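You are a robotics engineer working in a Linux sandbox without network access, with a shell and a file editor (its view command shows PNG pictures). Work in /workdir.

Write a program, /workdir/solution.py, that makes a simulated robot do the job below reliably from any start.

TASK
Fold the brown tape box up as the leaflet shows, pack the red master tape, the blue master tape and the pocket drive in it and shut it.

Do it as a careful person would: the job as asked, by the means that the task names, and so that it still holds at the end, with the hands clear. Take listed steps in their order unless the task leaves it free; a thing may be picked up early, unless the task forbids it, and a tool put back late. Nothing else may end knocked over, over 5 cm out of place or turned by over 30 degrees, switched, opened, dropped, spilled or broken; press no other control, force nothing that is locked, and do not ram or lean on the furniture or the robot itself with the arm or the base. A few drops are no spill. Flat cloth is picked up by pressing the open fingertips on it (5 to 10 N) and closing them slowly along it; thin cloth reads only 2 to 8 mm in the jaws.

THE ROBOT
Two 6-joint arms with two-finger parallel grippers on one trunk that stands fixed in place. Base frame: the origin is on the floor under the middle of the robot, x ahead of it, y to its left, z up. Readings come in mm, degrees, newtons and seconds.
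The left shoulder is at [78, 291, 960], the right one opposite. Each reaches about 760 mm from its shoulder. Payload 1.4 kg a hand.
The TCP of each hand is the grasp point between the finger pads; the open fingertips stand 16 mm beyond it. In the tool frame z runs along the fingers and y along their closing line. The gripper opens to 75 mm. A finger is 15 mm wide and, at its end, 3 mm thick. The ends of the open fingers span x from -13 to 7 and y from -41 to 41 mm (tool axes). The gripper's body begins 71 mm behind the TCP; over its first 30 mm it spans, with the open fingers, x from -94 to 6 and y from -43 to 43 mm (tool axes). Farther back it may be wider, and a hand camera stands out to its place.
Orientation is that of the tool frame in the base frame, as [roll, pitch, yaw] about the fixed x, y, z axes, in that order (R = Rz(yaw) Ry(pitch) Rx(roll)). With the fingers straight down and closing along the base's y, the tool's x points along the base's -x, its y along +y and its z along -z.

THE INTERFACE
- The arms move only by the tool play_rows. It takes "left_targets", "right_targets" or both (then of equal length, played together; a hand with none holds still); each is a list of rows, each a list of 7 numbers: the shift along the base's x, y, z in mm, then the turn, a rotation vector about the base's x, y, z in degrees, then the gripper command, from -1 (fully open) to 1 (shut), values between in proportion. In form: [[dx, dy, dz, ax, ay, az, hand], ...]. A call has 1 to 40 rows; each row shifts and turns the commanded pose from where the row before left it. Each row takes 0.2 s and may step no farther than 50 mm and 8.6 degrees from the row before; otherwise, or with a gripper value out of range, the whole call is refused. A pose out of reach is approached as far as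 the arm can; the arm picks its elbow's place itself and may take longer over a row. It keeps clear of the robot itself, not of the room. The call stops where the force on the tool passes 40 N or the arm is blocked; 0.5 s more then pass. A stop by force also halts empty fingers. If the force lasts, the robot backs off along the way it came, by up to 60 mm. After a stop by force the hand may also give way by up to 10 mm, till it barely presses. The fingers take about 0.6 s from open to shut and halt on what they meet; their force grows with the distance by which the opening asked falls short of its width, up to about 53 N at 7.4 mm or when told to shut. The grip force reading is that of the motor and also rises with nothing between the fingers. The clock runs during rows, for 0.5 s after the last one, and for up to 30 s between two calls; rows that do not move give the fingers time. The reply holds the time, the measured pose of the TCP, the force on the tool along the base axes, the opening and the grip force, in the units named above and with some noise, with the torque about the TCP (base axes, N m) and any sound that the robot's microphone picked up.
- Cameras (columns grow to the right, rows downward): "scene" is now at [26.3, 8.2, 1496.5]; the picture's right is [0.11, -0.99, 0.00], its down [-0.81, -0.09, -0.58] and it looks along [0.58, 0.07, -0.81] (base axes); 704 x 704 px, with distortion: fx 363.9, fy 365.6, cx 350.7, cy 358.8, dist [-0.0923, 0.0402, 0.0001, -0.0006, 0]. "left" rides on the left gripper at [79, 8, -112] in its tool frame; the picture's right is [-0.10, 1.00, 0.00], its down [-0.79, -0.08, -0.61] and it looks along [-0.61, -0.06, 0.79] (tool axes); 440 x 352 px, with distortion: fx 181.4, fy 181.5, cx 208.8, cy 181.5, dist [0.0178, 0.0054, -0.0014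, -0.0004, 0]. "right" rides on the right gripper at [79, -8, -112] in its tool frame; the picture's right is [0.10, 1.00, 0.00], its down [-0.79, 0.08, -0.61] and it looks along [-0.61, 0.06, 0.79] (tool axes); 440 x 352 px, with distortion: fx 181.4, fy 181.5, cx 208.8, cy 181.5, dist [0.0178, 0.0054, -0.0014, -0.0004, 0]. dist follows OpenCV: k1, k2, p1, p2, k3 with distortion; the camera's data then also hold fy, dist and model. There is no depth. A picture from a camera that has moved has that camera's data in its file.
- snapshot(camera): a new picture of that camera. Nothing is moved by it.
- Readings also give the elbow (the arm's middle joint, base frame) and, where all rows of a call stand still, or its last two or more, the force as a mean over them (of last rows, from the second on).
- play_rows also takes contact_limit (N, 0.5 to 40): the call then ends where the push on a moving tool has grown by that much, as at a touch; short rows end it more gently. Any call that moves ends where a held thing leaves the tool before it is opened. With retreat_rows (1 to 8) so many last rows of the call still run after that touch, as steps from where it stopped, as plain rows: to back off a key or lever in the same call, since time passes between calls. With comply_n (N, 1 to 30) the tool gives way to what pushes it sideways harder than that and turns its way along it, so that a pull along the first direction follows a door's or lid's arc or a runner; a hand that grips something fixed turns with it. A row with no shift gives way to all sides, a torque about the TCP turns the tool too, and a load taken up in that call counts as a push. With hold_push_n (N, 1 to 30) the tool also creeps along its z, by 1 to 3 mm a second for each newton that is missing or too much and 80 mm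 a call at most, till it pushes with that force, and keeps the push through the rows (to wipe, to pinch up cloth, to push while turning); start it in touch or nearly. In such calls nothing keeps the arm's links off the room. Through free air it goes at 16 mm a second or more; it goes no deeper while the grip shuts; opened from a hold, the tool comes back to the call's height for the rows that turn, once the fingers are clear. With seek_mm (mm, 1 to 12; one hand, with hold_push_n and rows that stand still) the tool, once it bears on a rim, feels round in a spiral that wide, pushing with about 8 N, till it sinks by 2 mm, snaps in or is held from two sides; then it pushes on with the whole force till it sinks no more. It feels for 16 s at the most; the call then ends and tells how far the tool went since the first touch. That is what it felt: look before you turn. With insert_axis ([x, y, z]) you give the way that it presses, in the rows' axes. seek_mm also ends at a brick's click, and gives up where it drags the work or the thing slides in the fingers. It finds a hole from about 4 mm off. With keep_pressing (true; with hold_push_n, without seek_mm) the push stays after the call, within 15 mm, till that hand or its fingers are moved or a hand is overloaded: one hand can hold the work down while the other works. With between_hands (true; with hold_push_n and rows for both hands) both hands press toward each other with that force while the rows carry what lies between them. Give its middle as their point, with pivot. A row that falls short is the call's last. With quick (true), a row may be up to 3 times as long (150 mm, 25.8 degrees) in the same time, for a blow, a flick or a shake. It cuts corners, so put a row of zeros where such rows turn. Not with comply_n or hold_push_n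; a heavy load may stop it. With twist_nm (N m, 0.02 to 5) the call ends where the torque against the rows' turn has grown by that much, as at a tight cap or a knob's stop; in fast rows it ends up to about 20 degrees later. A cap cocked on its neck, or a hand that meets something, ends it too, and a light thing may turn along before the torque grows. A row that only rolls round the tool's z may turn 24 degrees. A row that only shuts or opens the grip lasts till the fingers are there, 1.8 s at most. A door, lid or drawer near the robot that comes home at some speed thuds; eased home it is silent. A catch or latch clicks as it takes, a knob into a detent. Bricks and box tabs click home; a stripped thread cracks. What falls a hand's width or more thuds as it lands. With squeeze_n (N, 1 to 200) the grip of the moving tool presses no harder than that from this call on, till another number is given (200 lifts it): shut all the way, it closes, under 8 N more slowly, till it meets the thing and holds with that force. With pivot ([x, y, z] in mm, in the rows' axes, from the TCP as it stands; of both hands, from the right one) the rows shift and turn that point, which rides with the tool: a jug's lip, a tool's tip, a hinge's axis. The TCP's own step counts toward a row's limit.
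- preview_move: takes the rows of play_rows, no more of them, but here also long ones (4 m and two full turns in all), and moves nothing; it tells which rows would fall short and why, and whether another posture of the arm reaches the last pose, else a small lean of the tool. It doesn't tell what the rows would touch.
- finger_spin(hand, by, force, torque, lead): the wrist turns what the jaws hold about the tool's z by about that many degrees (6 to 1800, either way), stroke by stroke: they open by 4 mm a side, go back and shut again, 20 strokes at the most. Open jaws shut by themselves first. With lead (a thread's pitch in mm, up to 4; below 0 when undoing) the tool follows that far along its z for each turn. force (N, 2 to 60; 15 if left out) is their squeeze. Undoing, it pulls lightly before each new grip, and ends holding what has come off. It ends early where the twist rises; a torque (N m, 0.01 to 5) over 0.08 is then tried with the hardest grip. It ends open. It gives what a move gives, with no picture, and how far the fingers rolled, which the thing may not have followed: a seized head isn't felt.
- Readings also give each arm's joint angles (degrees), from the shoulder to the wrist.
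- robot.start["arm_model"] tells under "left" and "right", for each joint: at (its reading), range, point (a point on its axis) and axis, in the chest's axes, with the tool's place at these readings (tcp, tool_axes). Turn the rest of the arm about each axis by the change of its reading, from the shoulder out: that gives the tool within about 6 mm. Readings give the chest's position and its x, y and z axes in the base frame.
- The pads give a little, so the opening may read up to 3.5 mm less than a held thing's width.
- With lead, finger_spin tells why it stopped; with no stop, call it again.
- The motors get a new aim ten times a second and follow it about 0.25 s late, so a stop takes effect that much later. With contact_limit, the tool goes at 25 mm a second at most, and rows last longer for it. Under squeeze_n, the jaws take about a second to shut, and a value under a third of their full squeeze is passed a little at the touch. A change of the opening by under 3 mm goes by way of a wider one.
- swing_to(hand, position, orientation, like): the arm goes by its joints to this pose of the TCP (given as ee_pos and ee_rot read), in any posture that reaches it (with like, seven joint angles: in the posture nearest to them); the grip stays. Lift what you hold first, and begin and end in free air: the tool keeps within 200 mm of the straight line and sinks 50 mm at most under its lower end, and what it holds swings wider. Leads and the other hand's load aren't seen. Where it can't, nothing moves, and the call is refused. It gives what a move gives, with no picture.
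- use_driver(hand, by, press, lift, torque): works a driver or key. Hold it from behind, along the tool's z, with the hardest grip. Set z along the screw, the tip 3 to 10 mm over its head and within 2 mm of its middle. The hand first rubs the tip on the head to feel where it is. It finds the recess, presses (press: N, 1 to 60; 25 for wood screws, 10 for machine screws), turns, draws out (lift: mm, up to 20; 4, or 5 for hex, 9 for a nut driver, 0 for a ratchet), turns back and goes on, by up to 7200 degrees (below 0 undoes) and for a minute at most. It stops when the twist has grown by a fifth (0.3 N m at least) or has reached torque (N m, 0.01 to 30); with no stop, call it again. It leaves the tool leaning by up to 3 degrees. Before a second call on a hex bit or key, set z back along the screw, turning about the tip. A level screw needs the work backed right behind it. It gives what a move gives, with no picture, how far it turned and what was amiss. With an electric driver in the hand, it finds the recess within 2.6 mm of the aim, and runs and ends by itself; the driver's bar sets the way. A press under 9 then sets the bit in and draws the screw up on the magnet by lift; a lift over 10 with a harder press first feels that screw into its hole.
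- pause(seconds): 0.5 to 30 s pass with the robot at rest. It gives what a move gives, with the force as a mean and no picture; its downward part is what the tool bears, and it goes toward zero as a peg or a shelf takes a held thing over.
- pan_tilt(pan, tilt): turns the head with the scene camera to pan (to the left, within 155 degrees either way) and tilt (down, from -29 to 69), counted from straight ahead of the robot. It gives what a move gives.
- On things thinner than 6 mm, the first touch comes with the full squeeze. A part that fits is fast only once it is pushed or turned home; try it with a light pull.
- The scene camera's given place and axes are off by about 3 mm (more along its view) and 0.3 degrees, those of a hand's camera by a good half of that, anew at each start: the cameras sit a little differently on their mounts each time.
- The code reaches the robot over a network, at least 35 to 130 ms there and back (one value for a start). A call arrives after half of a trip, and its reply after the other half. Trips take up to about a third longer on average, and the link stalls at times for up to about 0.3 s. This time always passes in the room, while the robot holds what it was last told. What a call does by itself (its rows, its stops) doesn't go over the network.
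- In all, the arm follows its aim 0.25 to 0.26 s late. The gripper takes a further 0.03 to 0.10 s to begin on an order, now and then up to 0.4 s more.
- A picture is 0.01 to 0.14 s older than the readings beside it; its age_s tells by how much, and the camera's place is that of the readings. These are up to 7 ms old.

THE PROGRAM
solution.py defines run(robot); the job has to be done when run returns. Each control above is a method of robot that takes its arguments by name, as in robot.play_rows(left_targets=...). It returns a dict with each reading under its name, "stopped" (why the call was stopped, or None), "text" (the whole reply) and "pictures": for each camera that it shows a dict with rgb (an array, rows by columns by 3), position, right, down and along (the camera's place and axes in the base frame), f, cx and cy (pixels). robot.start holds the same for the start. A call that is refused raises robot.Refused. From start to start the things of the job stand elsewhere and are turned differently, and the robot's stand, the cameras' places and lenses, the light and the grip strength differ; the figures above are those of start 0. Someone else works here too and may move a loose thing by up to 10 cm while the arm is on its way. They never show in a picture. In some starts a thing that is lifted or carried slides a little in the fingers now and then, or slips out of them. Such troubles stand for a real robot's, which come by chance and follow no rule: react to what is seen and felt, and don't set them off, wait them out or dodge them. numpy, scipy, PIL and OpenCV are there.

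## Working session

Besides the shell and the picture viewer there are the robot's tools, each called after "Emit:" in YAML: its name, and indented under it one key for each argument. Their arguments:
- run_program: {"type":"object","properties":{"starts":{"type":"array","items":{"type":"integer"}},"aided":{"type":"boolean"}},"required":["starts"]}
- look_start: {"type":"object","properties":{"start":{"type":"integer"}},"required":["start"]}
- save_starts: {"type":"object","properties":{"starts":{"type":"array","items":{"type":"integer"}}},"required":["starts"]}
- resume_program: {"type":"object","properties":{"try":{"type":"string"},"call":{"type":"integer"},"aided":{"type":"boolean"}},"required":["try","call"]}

Start 0 reads:
time: 0.0
left_ee_pos: [296.0, 153.7, 1016.6]
left_ee_rot: [-179.8, -0.2, -180.0]
left_contact_force: [-1.5, 0.3, 0.5]
left_torque: [-0.03, -0.02, 0.05]
left_grip_width: 75.0
left_grasp_force: 0.1
left_joint angles: [27.5, 10.2, 0.0, 85.1, 84.8, 89.8, 27.5]
left_elbow: [120.6, 268.5, 1220.2]
right_ee_pos: [270.7, -449.9, 959.6]
right_ee_rot: [-179.5, -0.3, 179.8]
right_contact_force: [-0.1, 0.3, -0.6]
right_torque: [-0.02, 0.02, -0.02]
right_grip_width: 74.9
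right_grasp_force: 0.0
right_joint angles: [-30.2, 5.3, 0.0, 103.7, 71.0, 90.6, -30.0]
right_elbow: [99.1, -320.8, 1221.0]
chest position: [-0.0, 0.0, 959.9]
chest axes: [[1.0, 0.0, 0.0], [0.0, 1.0, 0.0], [0.0, 0.0, 1.0]]
head pan, tilt: [6.4, 54.3]
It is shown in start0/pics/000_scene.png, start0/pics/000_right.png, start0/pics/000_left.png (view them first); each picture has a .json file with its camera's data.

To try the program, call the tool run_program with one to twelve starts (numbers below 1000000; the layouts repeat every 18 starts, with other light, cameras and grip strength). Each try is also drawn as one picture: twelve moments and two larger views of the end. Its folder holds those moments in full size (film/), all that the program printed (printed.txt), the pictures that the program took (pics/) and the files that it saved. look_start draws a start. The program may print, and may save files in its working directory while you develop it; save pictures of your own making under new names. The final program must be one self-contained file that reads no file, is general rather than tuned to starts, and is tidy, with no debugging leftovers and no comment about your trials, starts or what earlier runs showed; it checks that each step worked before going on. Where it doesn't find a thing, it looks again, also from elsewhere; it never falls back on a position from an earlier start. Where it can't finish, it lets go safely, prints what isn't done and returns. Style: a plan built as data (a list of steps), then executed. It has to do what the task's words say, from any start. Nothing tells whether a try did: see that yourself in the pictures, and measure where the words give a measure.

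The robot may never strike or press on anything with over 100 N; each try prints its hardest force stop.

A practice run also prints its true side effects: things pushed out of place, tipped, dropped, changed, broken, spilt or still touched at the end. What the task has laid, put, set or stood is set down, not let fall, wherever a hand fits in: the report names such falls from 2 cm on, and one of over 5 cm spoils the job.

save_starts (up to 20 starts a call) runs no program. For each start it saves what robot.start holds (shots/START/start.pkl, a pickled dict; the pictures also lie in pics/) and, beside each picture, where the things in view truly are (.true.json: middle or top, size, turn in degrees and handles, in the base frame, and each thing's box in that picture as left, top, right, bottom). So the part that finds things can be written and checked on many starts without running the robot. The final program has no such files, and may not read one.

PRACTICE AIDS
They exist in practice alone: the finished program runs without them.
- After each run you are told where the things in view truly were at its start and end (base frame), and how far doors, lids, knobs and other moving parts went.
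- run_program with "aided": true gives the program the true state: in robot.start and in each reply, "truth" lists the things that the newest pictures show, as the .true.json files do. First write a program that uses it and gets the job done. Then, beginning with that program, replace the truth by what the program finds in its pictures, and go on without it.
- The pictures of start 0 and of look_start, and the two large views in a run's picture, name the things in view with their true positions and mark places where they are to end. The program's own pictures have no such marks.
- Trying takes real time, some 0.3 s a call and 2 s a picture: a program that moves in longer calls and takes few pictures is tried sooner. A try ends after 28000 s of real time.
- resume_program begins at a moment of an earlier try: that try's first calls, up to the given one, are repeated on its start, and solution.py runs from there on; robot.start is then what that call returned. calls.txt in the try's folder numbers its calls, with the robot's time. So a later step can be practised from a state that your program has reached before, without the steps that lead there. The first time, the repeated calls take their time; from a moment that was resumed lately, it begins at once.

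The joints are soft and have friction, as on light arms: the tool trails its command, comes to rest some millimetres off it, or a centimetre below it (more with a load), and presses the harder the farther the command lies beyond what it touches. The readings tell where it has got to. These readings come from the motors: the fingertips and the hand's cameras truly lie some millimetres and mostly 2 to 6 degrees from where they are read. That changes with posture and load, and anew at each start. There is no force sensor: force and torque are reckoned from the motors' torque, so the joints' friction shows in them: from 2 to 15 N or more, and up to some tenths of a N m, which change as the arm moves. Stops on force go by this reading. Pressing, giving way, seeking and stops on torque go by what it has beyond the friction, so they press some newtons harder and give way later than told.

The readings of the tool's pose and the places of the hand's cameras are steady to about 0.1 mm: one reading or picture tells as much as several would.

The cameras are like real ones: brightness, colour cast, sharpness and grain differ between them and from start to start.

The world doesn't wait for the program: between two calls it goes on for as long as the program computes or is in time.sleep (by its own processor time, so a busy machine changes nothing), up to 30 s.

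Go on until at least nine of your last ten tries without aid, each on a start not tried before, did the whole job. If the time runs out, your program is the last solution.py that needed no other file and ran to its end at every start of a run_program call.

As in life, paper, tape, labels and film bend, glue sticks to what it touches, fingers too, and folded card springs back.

```bash
cd /workdir; ls -laR . | head -50; nproc; free -g; python3 -c "import sys, numpy, scipy, cv2, PIL; print(sys.version, numpy.__version__, scipy.__version__, cv2.__version__, PIL.__version__)"; for f in start0/pics/*.json; do echo $f; cat $f; echo; done
```

```text
.:
total 16
drwxr-xr-x  4 agent agent 4096 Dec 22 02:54 .
drwxr-xr-x 22 root  root  4096 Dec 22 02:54 ..
drwxr-xr-x  2 agent agent 4096 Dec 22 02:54 pics
drwxr-xr-x  3 agent agent 4096 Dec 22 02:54 start0

./pics:
total 8
drwxr-xr-x 2 agent agent 4096 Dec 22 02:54 .
drwxr-xr-x 4 agent agent 4096 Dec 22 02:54 ..

./start0:
total 12
drwxr-xr-x 3 agent agent 4096 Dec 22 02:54 .
drwxr-xr-x 4 agent agent 4096 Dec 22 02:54 ..
drwxr-xr-x 2 agent agent 4096 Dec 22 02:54 pics

./start0/pics:
total 1012
drwxr-xr-x 2 agent agent   4096 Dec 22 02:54 .
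drwxr-xr-x 3 agent agent   4096 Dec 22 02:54 ..
-rw-r--r-- 1 agent agent    277 Jan  1  1970 000_left.json
-rw-r--r-- 1 agent agent 213427 Jan  1  1970 000_left.png
-rw-r--r-- 1 agent agent    275 Jan  1  1970 000_right.json
-rw-r--r-- 1 agent agent 207985 Jan  1  1970 000_right.png
-rw-r--r-- 1 agent agent    271 Jan  1  1970 000_scene.json
-rw-r--r-- 1 agent agent 588268 Jan  1  1970 000_scene.png
2
               total        used        free      shared  buff/cache   available
Mem:               3           0           3           0           0           3
Swap:              0           0           0
3.13.15 (main, Aug  5 2026, 12:25:43) [GCC 15.3.0] 2.3.5 1.16.1 4.12.0 12.3.0
start0/pics/000_left.json
{"position": [217.2, 162.1, 1129.0], "right": [0.0994, 0.9951, -0.0042], "down": [0.7887, -0.0762, 0.6101], "along": [0.6067, -0.0639, -0.7924], "f": 181.4, "cx": 208.8, "cy": 181.5, "fy": 181.5, "dist": [0.0178, 0.0054, -0.0014, -0.0004, 0], "model": "radial", "age_s": 0.033}
start0/pics/000_right.json
{"position": [192.4, -456.5, 1072.0], "right": [-0.0935, 0.9956, -0.0095], "down": [0.791, 0.0801, 0.6065], "along": [0.6046, 0.0492, -0.795], "f": 181.4, "cx": 208.8, "cy": 181.5, "fy": 181.5, "dist": [0.0178, 0.0054, -0.0014, -0.0004, 0], "model": "radial", "age_s": 0.048}
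start0/pics/000_scene.json
{"position": [26.3, 8.2, 1496.5], "right": [0.1122, -0.9937, 0.0], "down": [-0.807, -0.0911, -0.5835], "along": [0.5798, 0.0655, -0.8121], "f": 363.9, "cx": 350.7, "cy": 358.8, "fy": 365.6, "dist": [-0.0923, 0.0402, 0.0001, -0.0006, 0], "model": "radial", "age_s": 0.023}
```

View /workdir/start0/pics/000_scene.png

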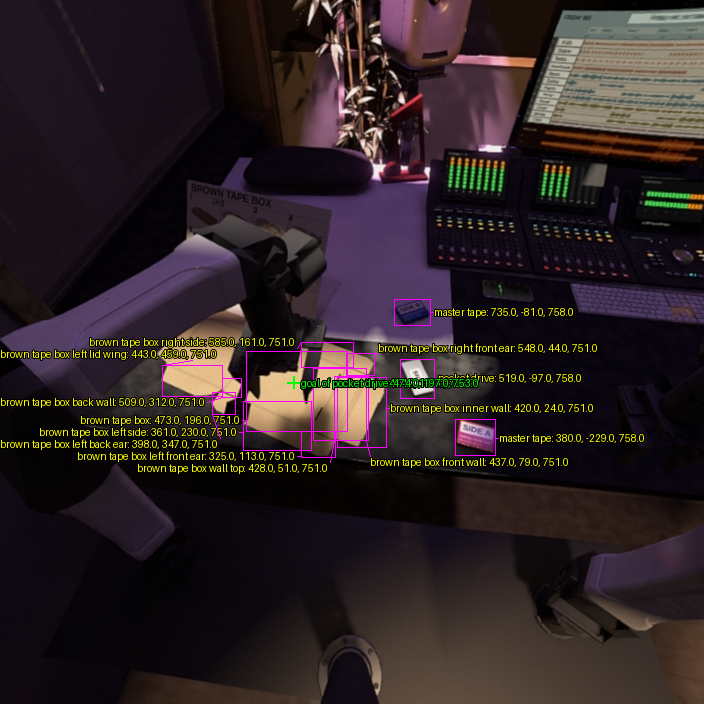

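View /workdir/start0/pics/000_right.png

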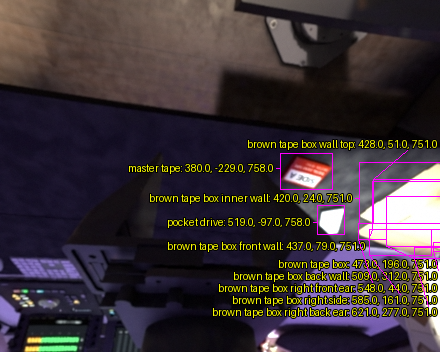

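View /workdir/start0/pics/000_left.png

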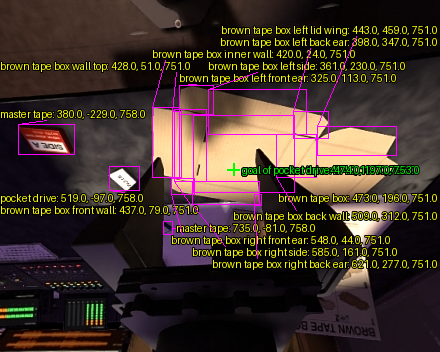

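Emit:
save_starts:
  starts: [0,1,2,3,4,5,6,7,8,9,10,11,12,13,14,15,16,17]

```text
shots/0: start.pkl, pics/000_scene.true.json, pics/000_right.true.json, pics/000_left.true.json
shots/1: start.pkl, pics/000_scene.true.json, pics/000_right.true.json, pics/000_left.true.json
shots/2: start.pkl, pics/000_scene.true.json, pics/000_right.true.json, pics/000_left.true.json
shots/3: start.pkl, pics/000_scene.true.json, pics/000_right.true.json, pics/000_left.true.json
shots/4: start.pkl, pics/000_scene.true.json, pics/000_right.true.json, pics/000_left.true.json
shots/5: start.pkl, pics/000_scene.true.json, pics/000_right.true.json, pics/000_left.true.json
shots/6: start.pkl, pics/000_scene.true.json, pics/000_right.true.json, pics/000_left.true.json
shots/7: start.pkl, pics/000_scene.true.json, pics/000_right.true.json, pics/000_left.true.json
shots/8: start.pkl, pics/000_scene.true.json, pics/000_right.true.json, pics/000_left.true.json
shots/9: start.pkl, pics/000_scene.true.json, pics/000_right.true.json, pics/000_left.true.json
shots/10: start.pkl, pics/000_scene.true.json, pics/000_right.true.json, pics/000_left.true.json
shots/11: start.pkl, pics/000_scene.true.json, pics/000_right.true.json, pics/000_left.true.json
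shots/12: start.pkl, pics/000_scene.true.json, pics/000_right.true.json, pics/000_left.true.json
shots/13: start.pkl, pics/000_scene.true.json, pics/000_right.true.json, pics/000_left.true.json
shots/14: start.pkl, pics/000_scene.true.json, pics/000_right.true.json, pics/000_left.true.json
shots/15: start.pkl, pics/000_scene.true.json, pics/000_right.true.json, pics/000_left.true.json
shots/16: start.pkl, pics/000_scene.true.json, pics/000_right.true.json, pics/000_left.true.json
shots/17: start.pkl, pics/000_scene.true.json, pics/000_right.true.json, pics/000_left.true.json
```

```bash
cd /workdir; ls -la shots/0 shots/0/pics; cat shots/0/pics/000_scene.true.json; echo; python3 -c "
import pickle
d=pickle.load(open('shots/0/start.pkl','rb'))
for k,v in d.items():
    if k=='pictures':
        for c,p in v.items(): print(c,{a:(b if a!='rgb' else b.shape) for a,b in p.items()})
    else: print(k,':',v)
"
```

```text
shots/0:
total 2380
drwxr-xr-x  3 agent agent    4096 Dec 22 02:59 .
drwxr-xr-x 20 agent agent    4096 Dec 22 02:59 ..
drwxr-xr-x  2 agent agent    4096 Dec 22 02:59 pics
-rw-r--r--  1 agent agent 2421146 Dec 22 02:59 start.pkl

shots/0/pics:
total 1016
drwxr-xr-x 2 agent agent   4096 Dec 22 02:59 .
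drwxr-xr-x 3 agent agent   4096 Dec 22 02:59 ..
-rw-r--r-- 1 agent agent    277 Jan  1  1970 000_left.json
-rw-r--r-- 1 agent agent 202841 Jan  1  1970 000_left.png
-rw-r--r-- 1 agent agent   3411 Jan  1  1970 000_left.true.json
-rw-r--r-- 1 agent agent    275 Jan  1  1970 000_right.json
-rw-r--r-- 1 agent agent 198613 Jan  1  1970 000_right.png
-rw-r--r-- 1 agent agent   3270 Jan  1  1970 000_right.true.json
-rw-r--r-- 1 agent agent    271 Jan  1  1970 000_scene.json
-rw-r--r-- 1 agent agent 601212 Jan  1  1970 000_scene.png
-rw-r--r-- 1 agent agent   3386 Jan  1  1970 000_scene.true.json
{"time_s": 0.0, "things": [{"name": "brown tape box", "centre": [473.0, 196.0, 751.0], "size": [183.0, 193.0, 3.0], "yaw": -17.0, "tilt": 0, "foot_top_z": [750.0, 753.0], "box": [246, 351, 347, 431]}, {"name": "master tape", "centre": [380.0, -229.0, 758.0], "size": [80.0, 58.0, 16.0], "yaw": -100.0, "tilt": 0, "foot_top_z": [750.0, 766.0], "box": [455, 419, 495, 455]}, {"name": "brown tape box inside", "top": [474.0, 197.0, 753.0], "size": [156.0, 156.0], "yaw": -17.0}, {"name": "master tape", "centre": [735.0, -81.0, 758.0], "size": [80.0, 58.0, 16.0], "yaw": -60.0, "tilt": 0, "foot_top_z": [750.0, 766.0], "box": [394, 299, 430, 325]}, {"name": "pocket drive", "centre": [519.0, -97.0, 758.0], "size": [96.0, 50.0, 16.0], "yaw": 22.0, "tilt": 0, "foot_top_z": [750.0, 766.0], "box": [400, 359, 434, 398]}, {"name": "brown tape box left front ear", "centre": [325.0, 113.0, 751.0], "handles": [[328.0, 89.0, 751.0]], "moves": "turns", "axis": [-0.95, 0.3, 0.0], "pivot": [333.0, 142.0, 751.0], "now": -0.0, "shut_open": [90.0, 0.0], "box": [301, 431, 335, 457]}, {"name": "brown tape box left side", "centre": [361.0, 230.0, 751.0], "moves": "turns", "axis": [0.3, 0.95, 0.0], "pivot": [386.0, 223.0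, 751.0], "now": 0.0, "shut_open": [90.0, 0.0], "box": [243, 401, 311, 450]}, {"name": "brown tape box front wall", "centre": [437.0, 79.0, 751.0], "moves": "turns", "axis": [-0.95, 0.3, 0.0], "pivot": [444.0, 103.0, 751.0], "now": -0.0, "shut_open": [90.0, 0.0], "box": [313, 368, 366, 440]}, {"name": "brown tape box wall top", "centre": [428.0, 51.0, 751.0], "moves": "turns", "axis": [-0.95, 0.3, 0.0], "pivot": [429.0, 55.0, 751.0], "now": 0.0, "shut_open": [90.0, 0.0], "box": [334, 376, 368, 440]}, {"name": "brown tape box inner wall", "centre": [420.0, 24.0, 751.0], "handles": [[415.0, 8.0, 751.0]], "moves": "turns", "axis": [-0.95, 0.3, 0.0], "pivot": [427.0, 48.0, 751.0], "now": 0.0, "shut_open": [90.0, 0.0], "box": [337, 377, 386, 447]}, {"name": "brown tape box left back ear", "centre": [398.0, 347.0, 751.0], "handles": [[414.0, 365.0, 751.0]], "moves": "turns", "axis": [0.95, -0.3, 0.0], "pivot": [388.0, 320.0, 751.0], "now": 0.0, "shut_open": [90.0, 0.0], "box": [212, 392, 235, 414]}, {"name": "brown tape box back wall", "centre": [509.0, 312.0, 751.0], "moves": "turns", "axis": [0.95, -0.3, 0.0], "pivot": [502.0, 288.0, 751.0], "now": -0.0, "shut_open": [90.0, 0.0], "box": [222, 378, 241, 397]}, {"name": "brown tape box right front ear", "centre": [548.0, 44.0, 751.0], "handles": [[537.0, 23.0, 751.0]], "moves": "turns", "axis": [-0.95, 0.3, 0.0], "pivot": [558.0, 72.0, 751.0], "now": -0.0, "shut_open": [90.0, 0.0], "box": [346, 353, 374, 375]}, {"name": "brown tape box right side", "centre": [585.0, 161.0, 751.0], "moves": "turns", "axis": [-0.3, -0.95, 0.0], "pivot": [560.0, 168.0, 751.0], "now": 0.0, "shut_open": [90.0, 0.0], "box": [301, 342, 353, 367]}, {"name": "brown tape box left lid wing", "centre": [443.0, 459.0, 751.0], "handles": [[432.0, 475.0, 751.0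]], "moves": "turns", "axis": [0.3, 0.95, 0.0], "pivot": [461.0, 450.0, 751.0], "now": 0.0, "shut_open": [90.0, 0.0], "box": [162, 365, 222, 396]}, {"name": "brown tape box right back ear", "centre": [621.0, 277.0, 751.0], "handles": [[623.0, 299.0, 751.0]], "moves": "turns", "axis": [0.95, -0.3, 0.0], "pivot": [613.0, 250.0, 751.0], "now": 0.0, "shut_open": [90.0, 0.0]}]}
stopped : None
text : time: 0.0
left_ee_pos: [296.0, 153.7, 1016.6]
left_ee_rot: [-179.8, -0.2, -180.0]
left_contact_force: [-1.5, 0.3, 0.5]
left_torque: [-0.03, -0.02, 0.05]
left_grip_width: 75.0
left_grasp_force: 0.1
left_joint angles: [27.5, 10.2, 0.0, 85.1, 84.8, 89.8, 27.5]
left_elbow: [120.6, 268.5, 1220.2]
right_ee_pos: [270.7, -449.9, 959.6]
right_ee_rot: [-179.5, -0.3, 179.8]
right_contact_force: [-0.1, 0.3, -0.6]
right_torque: [-0.02, 0.02, -0.02]
right_grip_width: 74.9
right_grasp_force: 0.0
right_joint angles: [-30.2, 5.3, 0.0, 103.7, 71.0, 90.6, -30.0]
right_elbow: [99.1, -320.8, 1221.0]
chest position: [-0.0, 0.0, 959.9]
chest axes: [[1.0, 0.0, 0.0], [0.0, 1.0, 0.0], [0.0, 0.0, 1.0]]
head pan, tilt: [6.4, 54.3]
time : 0.0
left_ee_pos : [296.0, 153.7, 1016.6]
left_ee_rot : [-179.8, -0.2, -180.0]
left_contact_force : [-1.5, 0.3, 0.5]
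left_torque : [-0.03, -0.02, 0.05]
left_grip_width : 75.0
left_grasp_force : 0.1
left_joint angles : [27.5, 10.2, 0.0, 85.1, 84.8, 89.8, 27.5]
left_elbow : [120.6, 268.5, 1220.2]
right_ee_pos : [270.7, -449.9, 959.6]
right_ee_rot : [-179.5, -0.3, 179.8]
right_contact_force : [-0.1, 0.3, -0.6]
right_torque : [-0.02, 0.02, -0.02]
right_grip_width : 74.9
right_grasp_force : 0.0
right_joint angles : [-30.2, 5.3, 0.0, 103.7, 71.0, 90.6, -30.0]
right_elbow : [99.1, -320.8, 1221.0]
chest position : [-0.0, 0.0, 959.9]
chest axes : [[1.0, 0.0, 0.0], [0.0, 1.0, 0.0], [0.0, 0.0, 1.0]]
head pan, tilt : [6.4, 54.3]
scene {'position': array([  26.3,    8.2, 1496.5]), 'right': array([ 0.1122, -0.9937,  0.    ]), 'down': array([-0.807 , -0.0911, -0.5835]), 'along': array([ 0.5798,  0.0655, -0.8121]), 'f': 363.9, 'cx': 350.7, 'cy': 358.8, 'fy': 365.6, 'dist': array([-0.0923,  0.0402,  0.0001, -0.0006,  0.    ]), 'model': 'radial', 'age_s': 0.023, 'rgb': (704, 704, 3)}
right {'position': array([ 192.4, -456.5, 1072. ]), 'right': array([-0.0935,  0.9956, -0.0095]), 'down': array([0.791 , 0.0801, 0.6065]), 'along': array([ 0.6046,  0.0492, -0.795 ]), 'f': 181.4, 'cx': 208.8, 'cy': 181.5, 'fy': 181.5, 'dist': array([ 0.0178,  0.0054, -0.0014, -0.0004,  0.    ]), 'model': 'radial', 'age_s': 0.048, 'rgb': (352, 440, 3)}
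left {'position': array([ 217.2,  162.1, 1129. ]), 'right': array([ 0.0994,  0.9951, -0.0042]), 'down': array([ 0.7887, -0.0762,  0.6101]), 'along': array([ 0.6067, -0.0639, -0.7924]), 'f': 181.4, 'cx': 208.8, 'cy': 181.5, 'fy': 181.5, 'dist': array([ 0.0178,  0.0054, -0.0014, -0.0004,  0.    ]), 'model': 'radial', 'age_s': 0.033, 'rgb': (352, 440, 3)}
arm_model : {'left': {'at': [27.49, 10.24, 0.0, 85.08, 84.76, 89.78, 27.46], 'range': [[-148.0, 173.0], [-88.0, 118.0], [0.0, 0.0], [2.0, 175.0], [-88.0, 88.0], [2.0, 178.0], [-118.0, 118.0]], 'point': [[60.0, 300.0, -40.9], [77.7, 290.7, 0.0], [77.7, 290.7, 0.0], [119.4, 269.1, 259.8], [340.7, 153.9, 296.8], [375.7, 135.7, 222.7], [340.5, 153.9, 187.5]], 'axis': [[0.0, 0.0, -1.0], [0.4616, 0.8871, 0.0], [0.0, 0.0, 0.0], [0.4616, 0.8871, 0.0], [0.4616, 0.8871, 0.0], [0.8871, -0.4616, -0.0014], [0.003, 0.0027, 1.0]], 'slides': [False, False, False, False, False, False, False], 'tcp': [296.1, 153.5, 56.6], 'tool_axes': [[-1.0, 0.0005, 0.003], [0.0005, 1.0, -0.0027], [-0.003, -0.0027, -1.0]]}, 'right': {'at': [-30.2, 5.35, 0.0, 103.7, 70.99, 90.59, -30.04], 'range': [[-148.0, 173.0], [-88.0, 118.0], [0.0, 0.0], [2.0, 175.0], [-88.0, 88.0], [2.0, 178.0], [-118.0, 118.0]], 'point': [[60.0, -300.0, -40.9], [77.3, -310.0, 0.0], [77.3, -310.0, 0.0], [98.6, -322.4, 262.9], [315.6, -448.7, 239.6], [349.7, -468.6, 165.6], [315.4, -449.0, 130.3]], 'axis': [[0.0, 0.0, 1.0], [0.503, 0.8643, 0.0], [0.0, 0.0, 0.0], [0.503, 0.8643, 0.0], [0.503, 0.8643, 0.0], [-0.8643, 0.503, 0.0008], [-0.0059, -0.0086, -0.9999]], 'slides': [False, False, False, False, False, False, False], 'tcp': [270.6, -450.0, -0.4], 'tool_axes': [[-1.0, 0.0028, 0.0059], [0.0028, 1.0, -0.0086], [-0.0059, -0.0086, -0.9999]]}}
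```

```bash
cd /workdir; python3 -c "
from PIL import Image
for k in range(2):
    W=Image.new('RGB',(704*3,704*3))
    for i in range(9):
        W.paste(Image.open(f'shots/{k*9+i}/pics/000_scene.png'),((i%3)*704,(i//3)*704))
    W.save(f'pics/m{k}.png')
"
```

```text
(no output)
```

View /workdir/pics/m0.png

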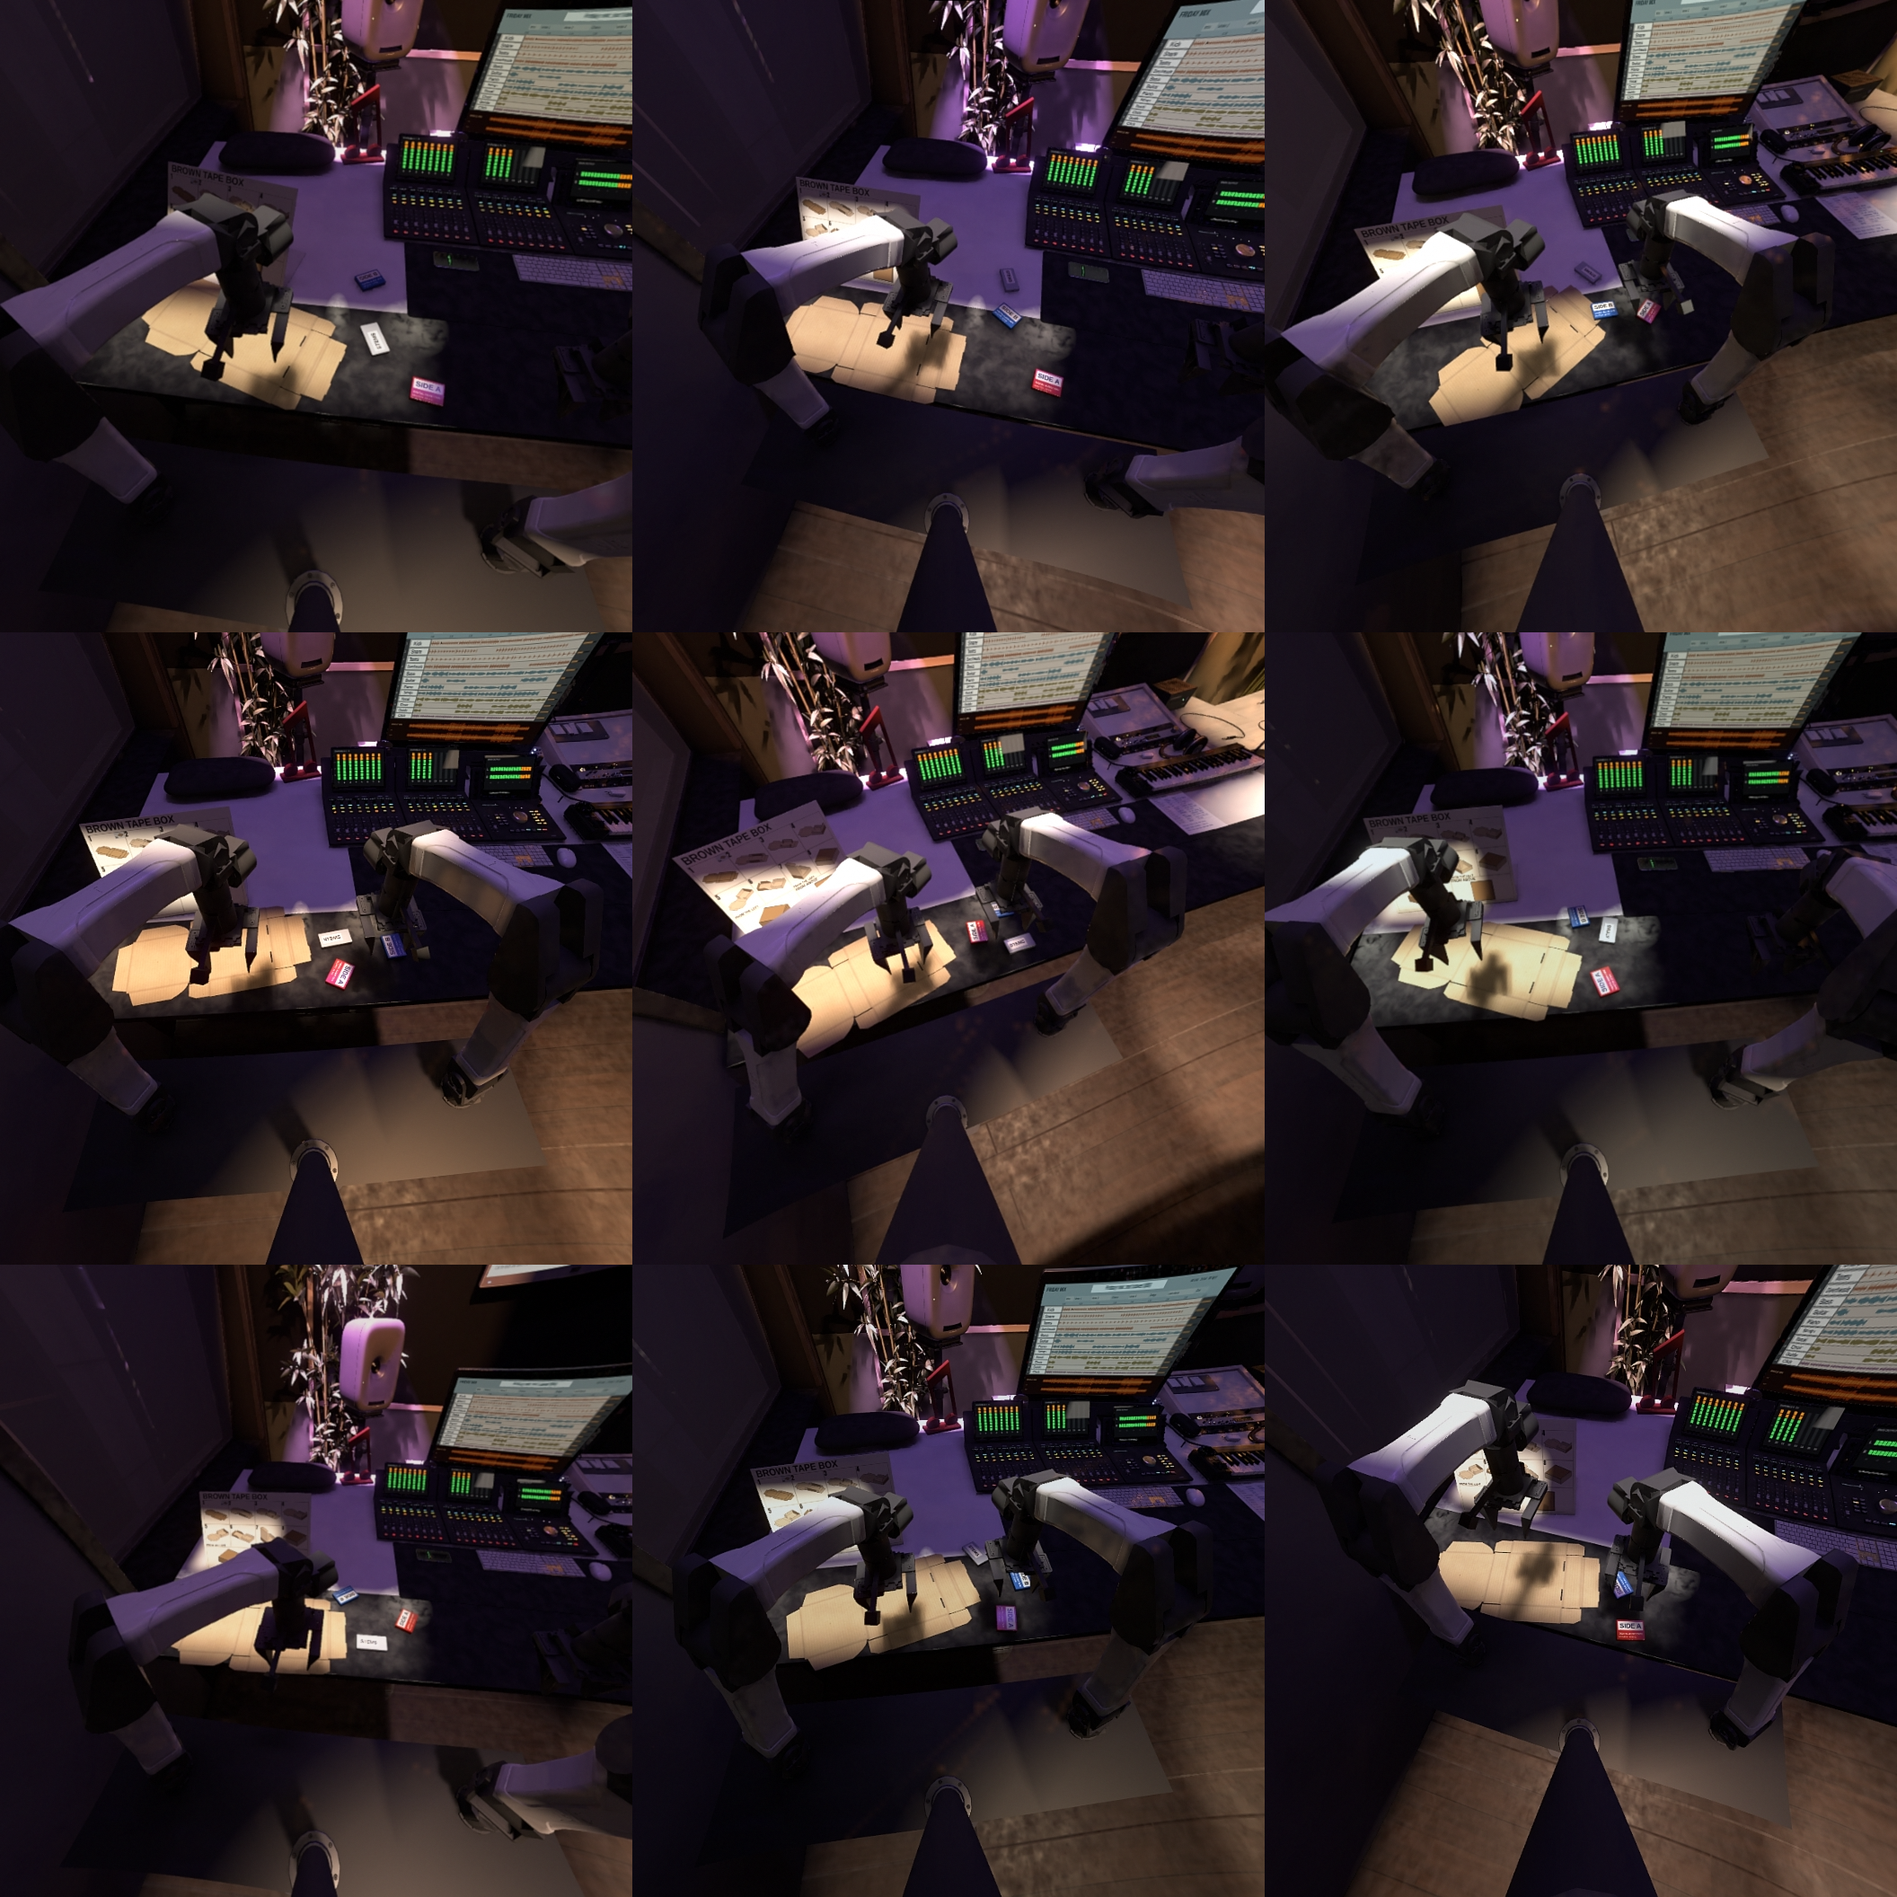

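View /workdir/pics/m1.png

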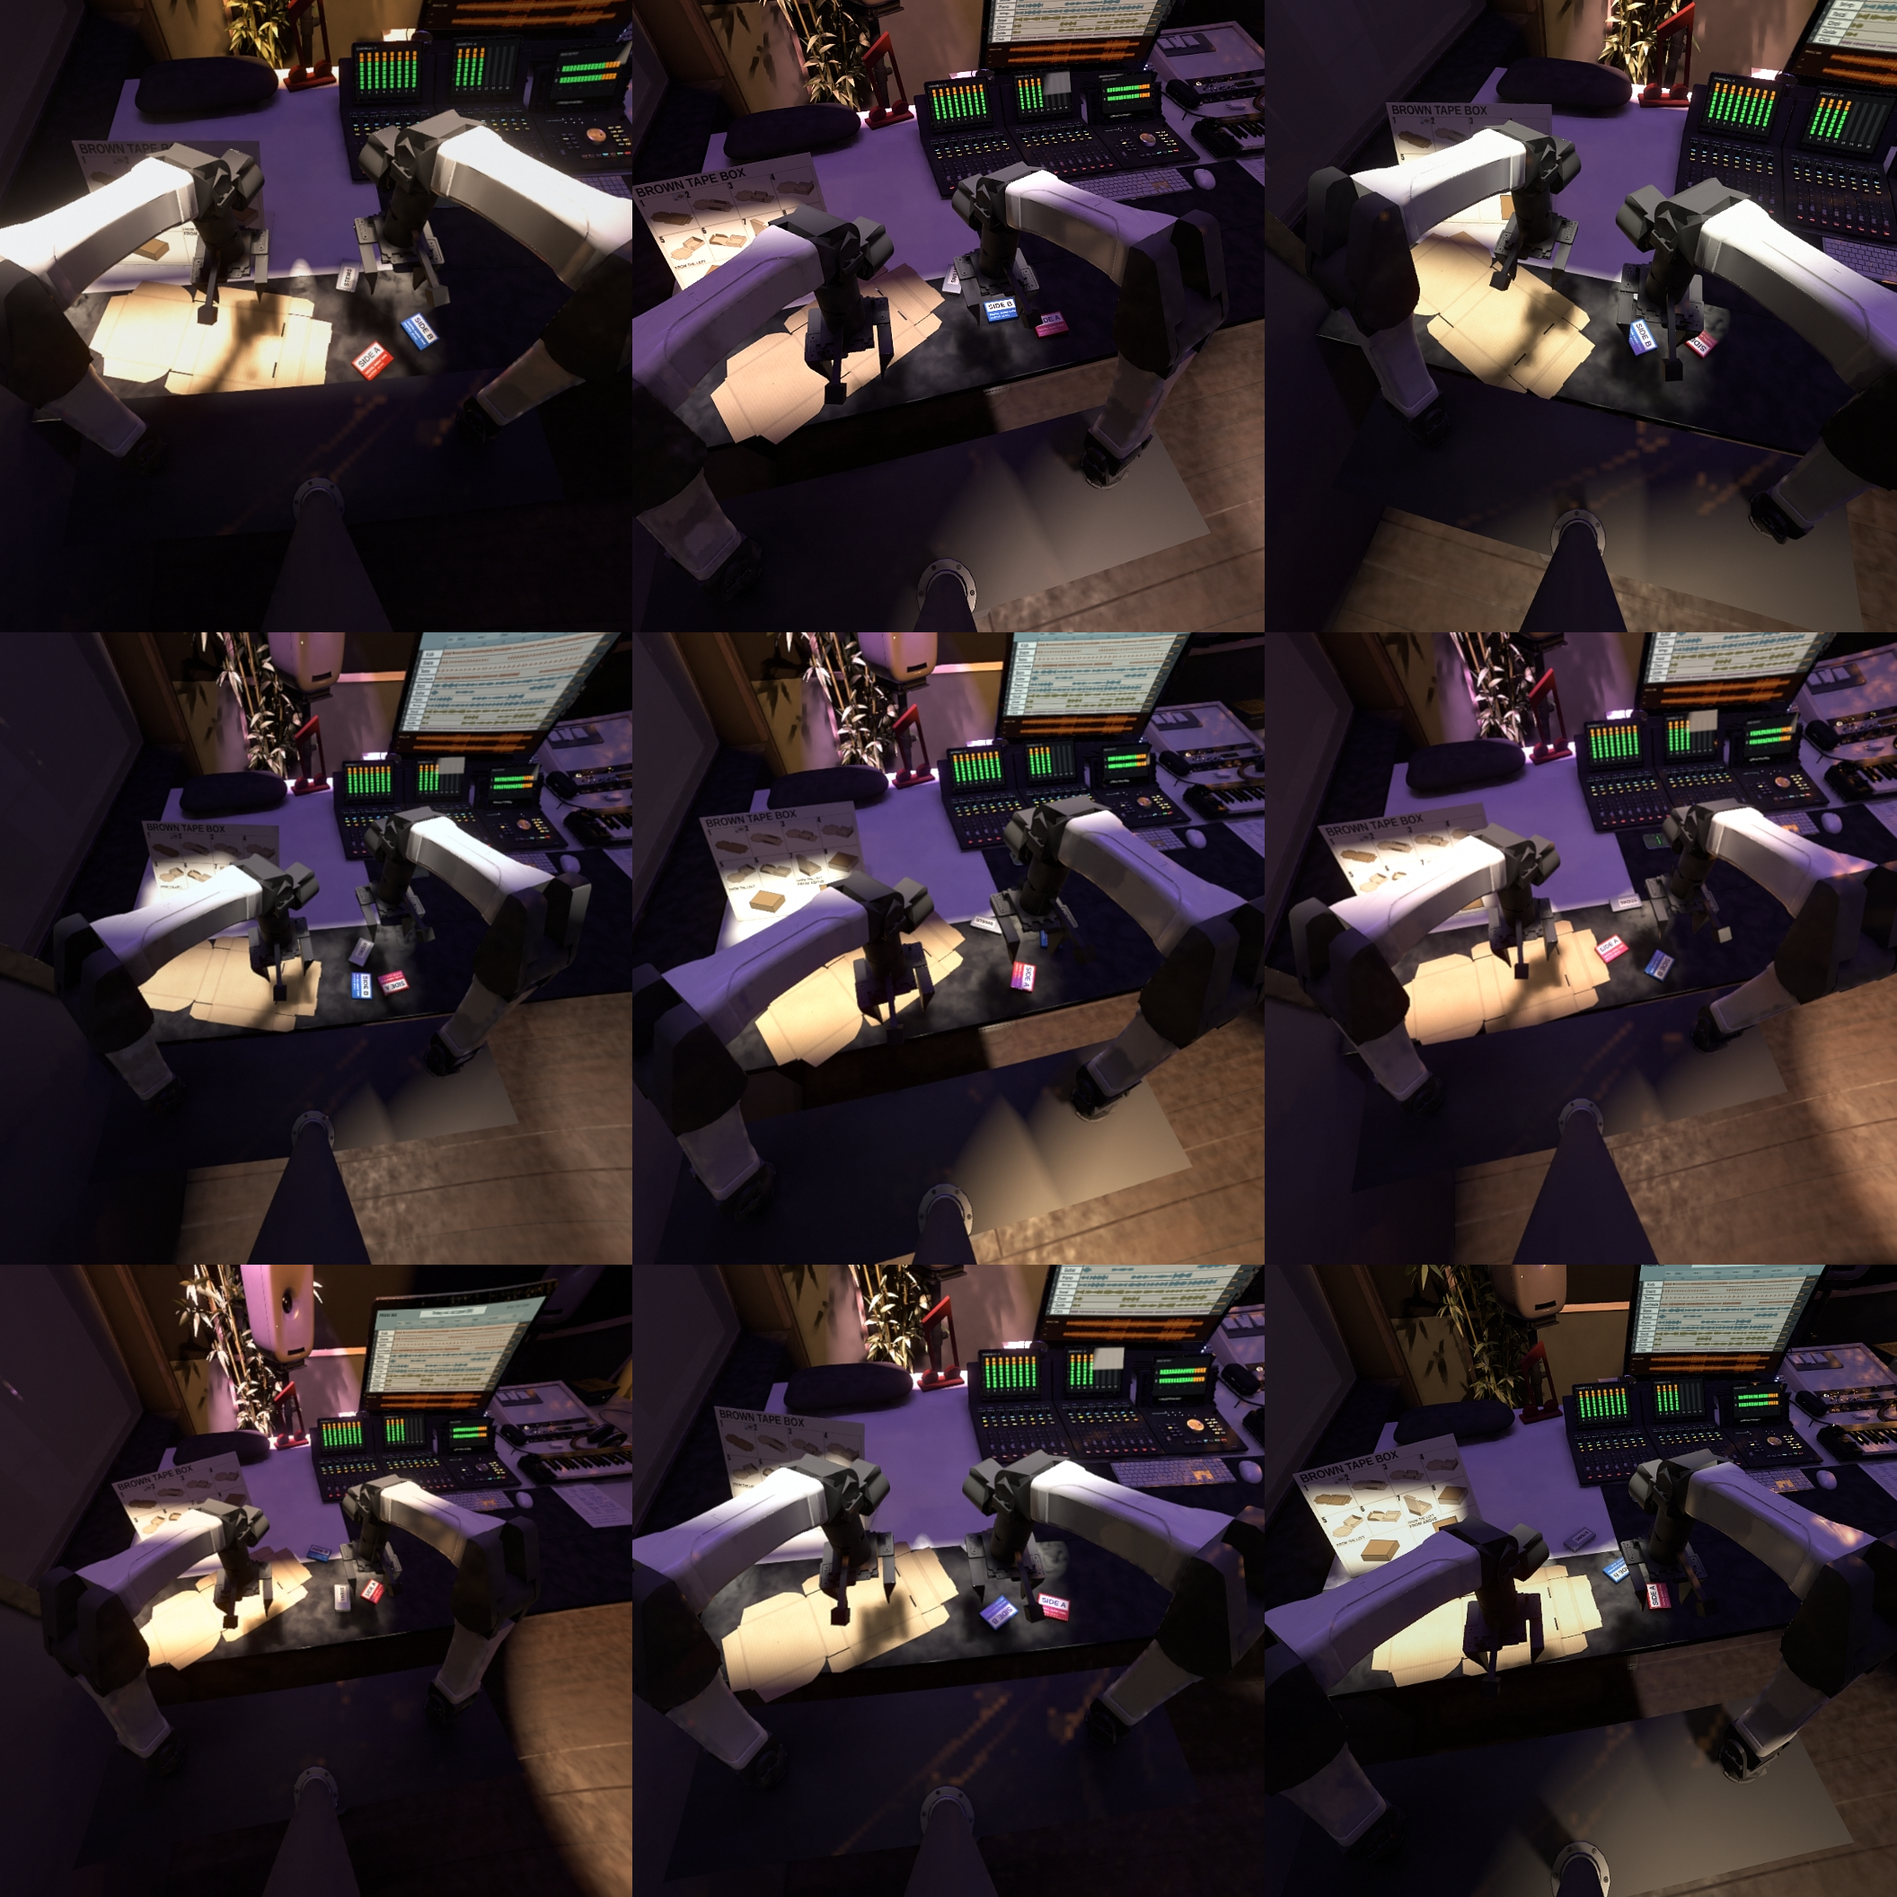

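```bash
cd /workdir; cat > tab.py <<'E'
import json,pickle,numpy as np
for s in range(18):
    th={}
    items=[]
    for c in ['scene','left','right']:
        for t in json.load(open(f'shots/{s}/pics/000_{c}.true.json'))['things']:
            k=t['name']+(str(t['centre']) if t['name']=='master tape' else '')
            th[k]=t
    d=pickle.load(open(f'shots/{s}/start.pkl','rb'))
    b=th['brown tape box']
    print(s,'box',b['centre'],b['size'],b['yaw'],'chest',d['chest position'],'cam',d['scene']['position'],d['scene']['f'],d['head pan, tilt'])
    print('    ',[(t['name'][:6],t['centre'],t['yaw'],t['size']) for k,t in th.items() if 'box' not in k])
    if s in (0,4,13,9):
        a=np.radians(b['yaw']);R=np.array([[np.cos(a),-np.sin(a),0],[np.sin(a),np.cos(a),0],[0,0,1]])
        c=np.array(b['centre'])
        for k,t in th.items():
            if 'pivot' in t:
                f=lambda p:np.round(R.T@(np.array(p)-c),0).tolist()
                print('       ',k[15:],'c',f(t['centre']),'piv',f(t['pivot']),'ax',np.round(R.T@t['axis'],1).tolist(),[f(h) for h in t.get('handles',[])],t['now'],t['shut_open'])
E
python3 tab.py
```

```text
Traceback (most recent call last):
  File "/workdir/tab.py", line 11, in <module>
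    print(s,'box',b['centre'],b['size'],b['yaw'],'chest',d['chest position'],'cam',d['scene']['position'],d['scene']['f'],d['head pan, tilt'])
                                                                                   ~^^^^^^^^^
KeyError: 'scene'
```

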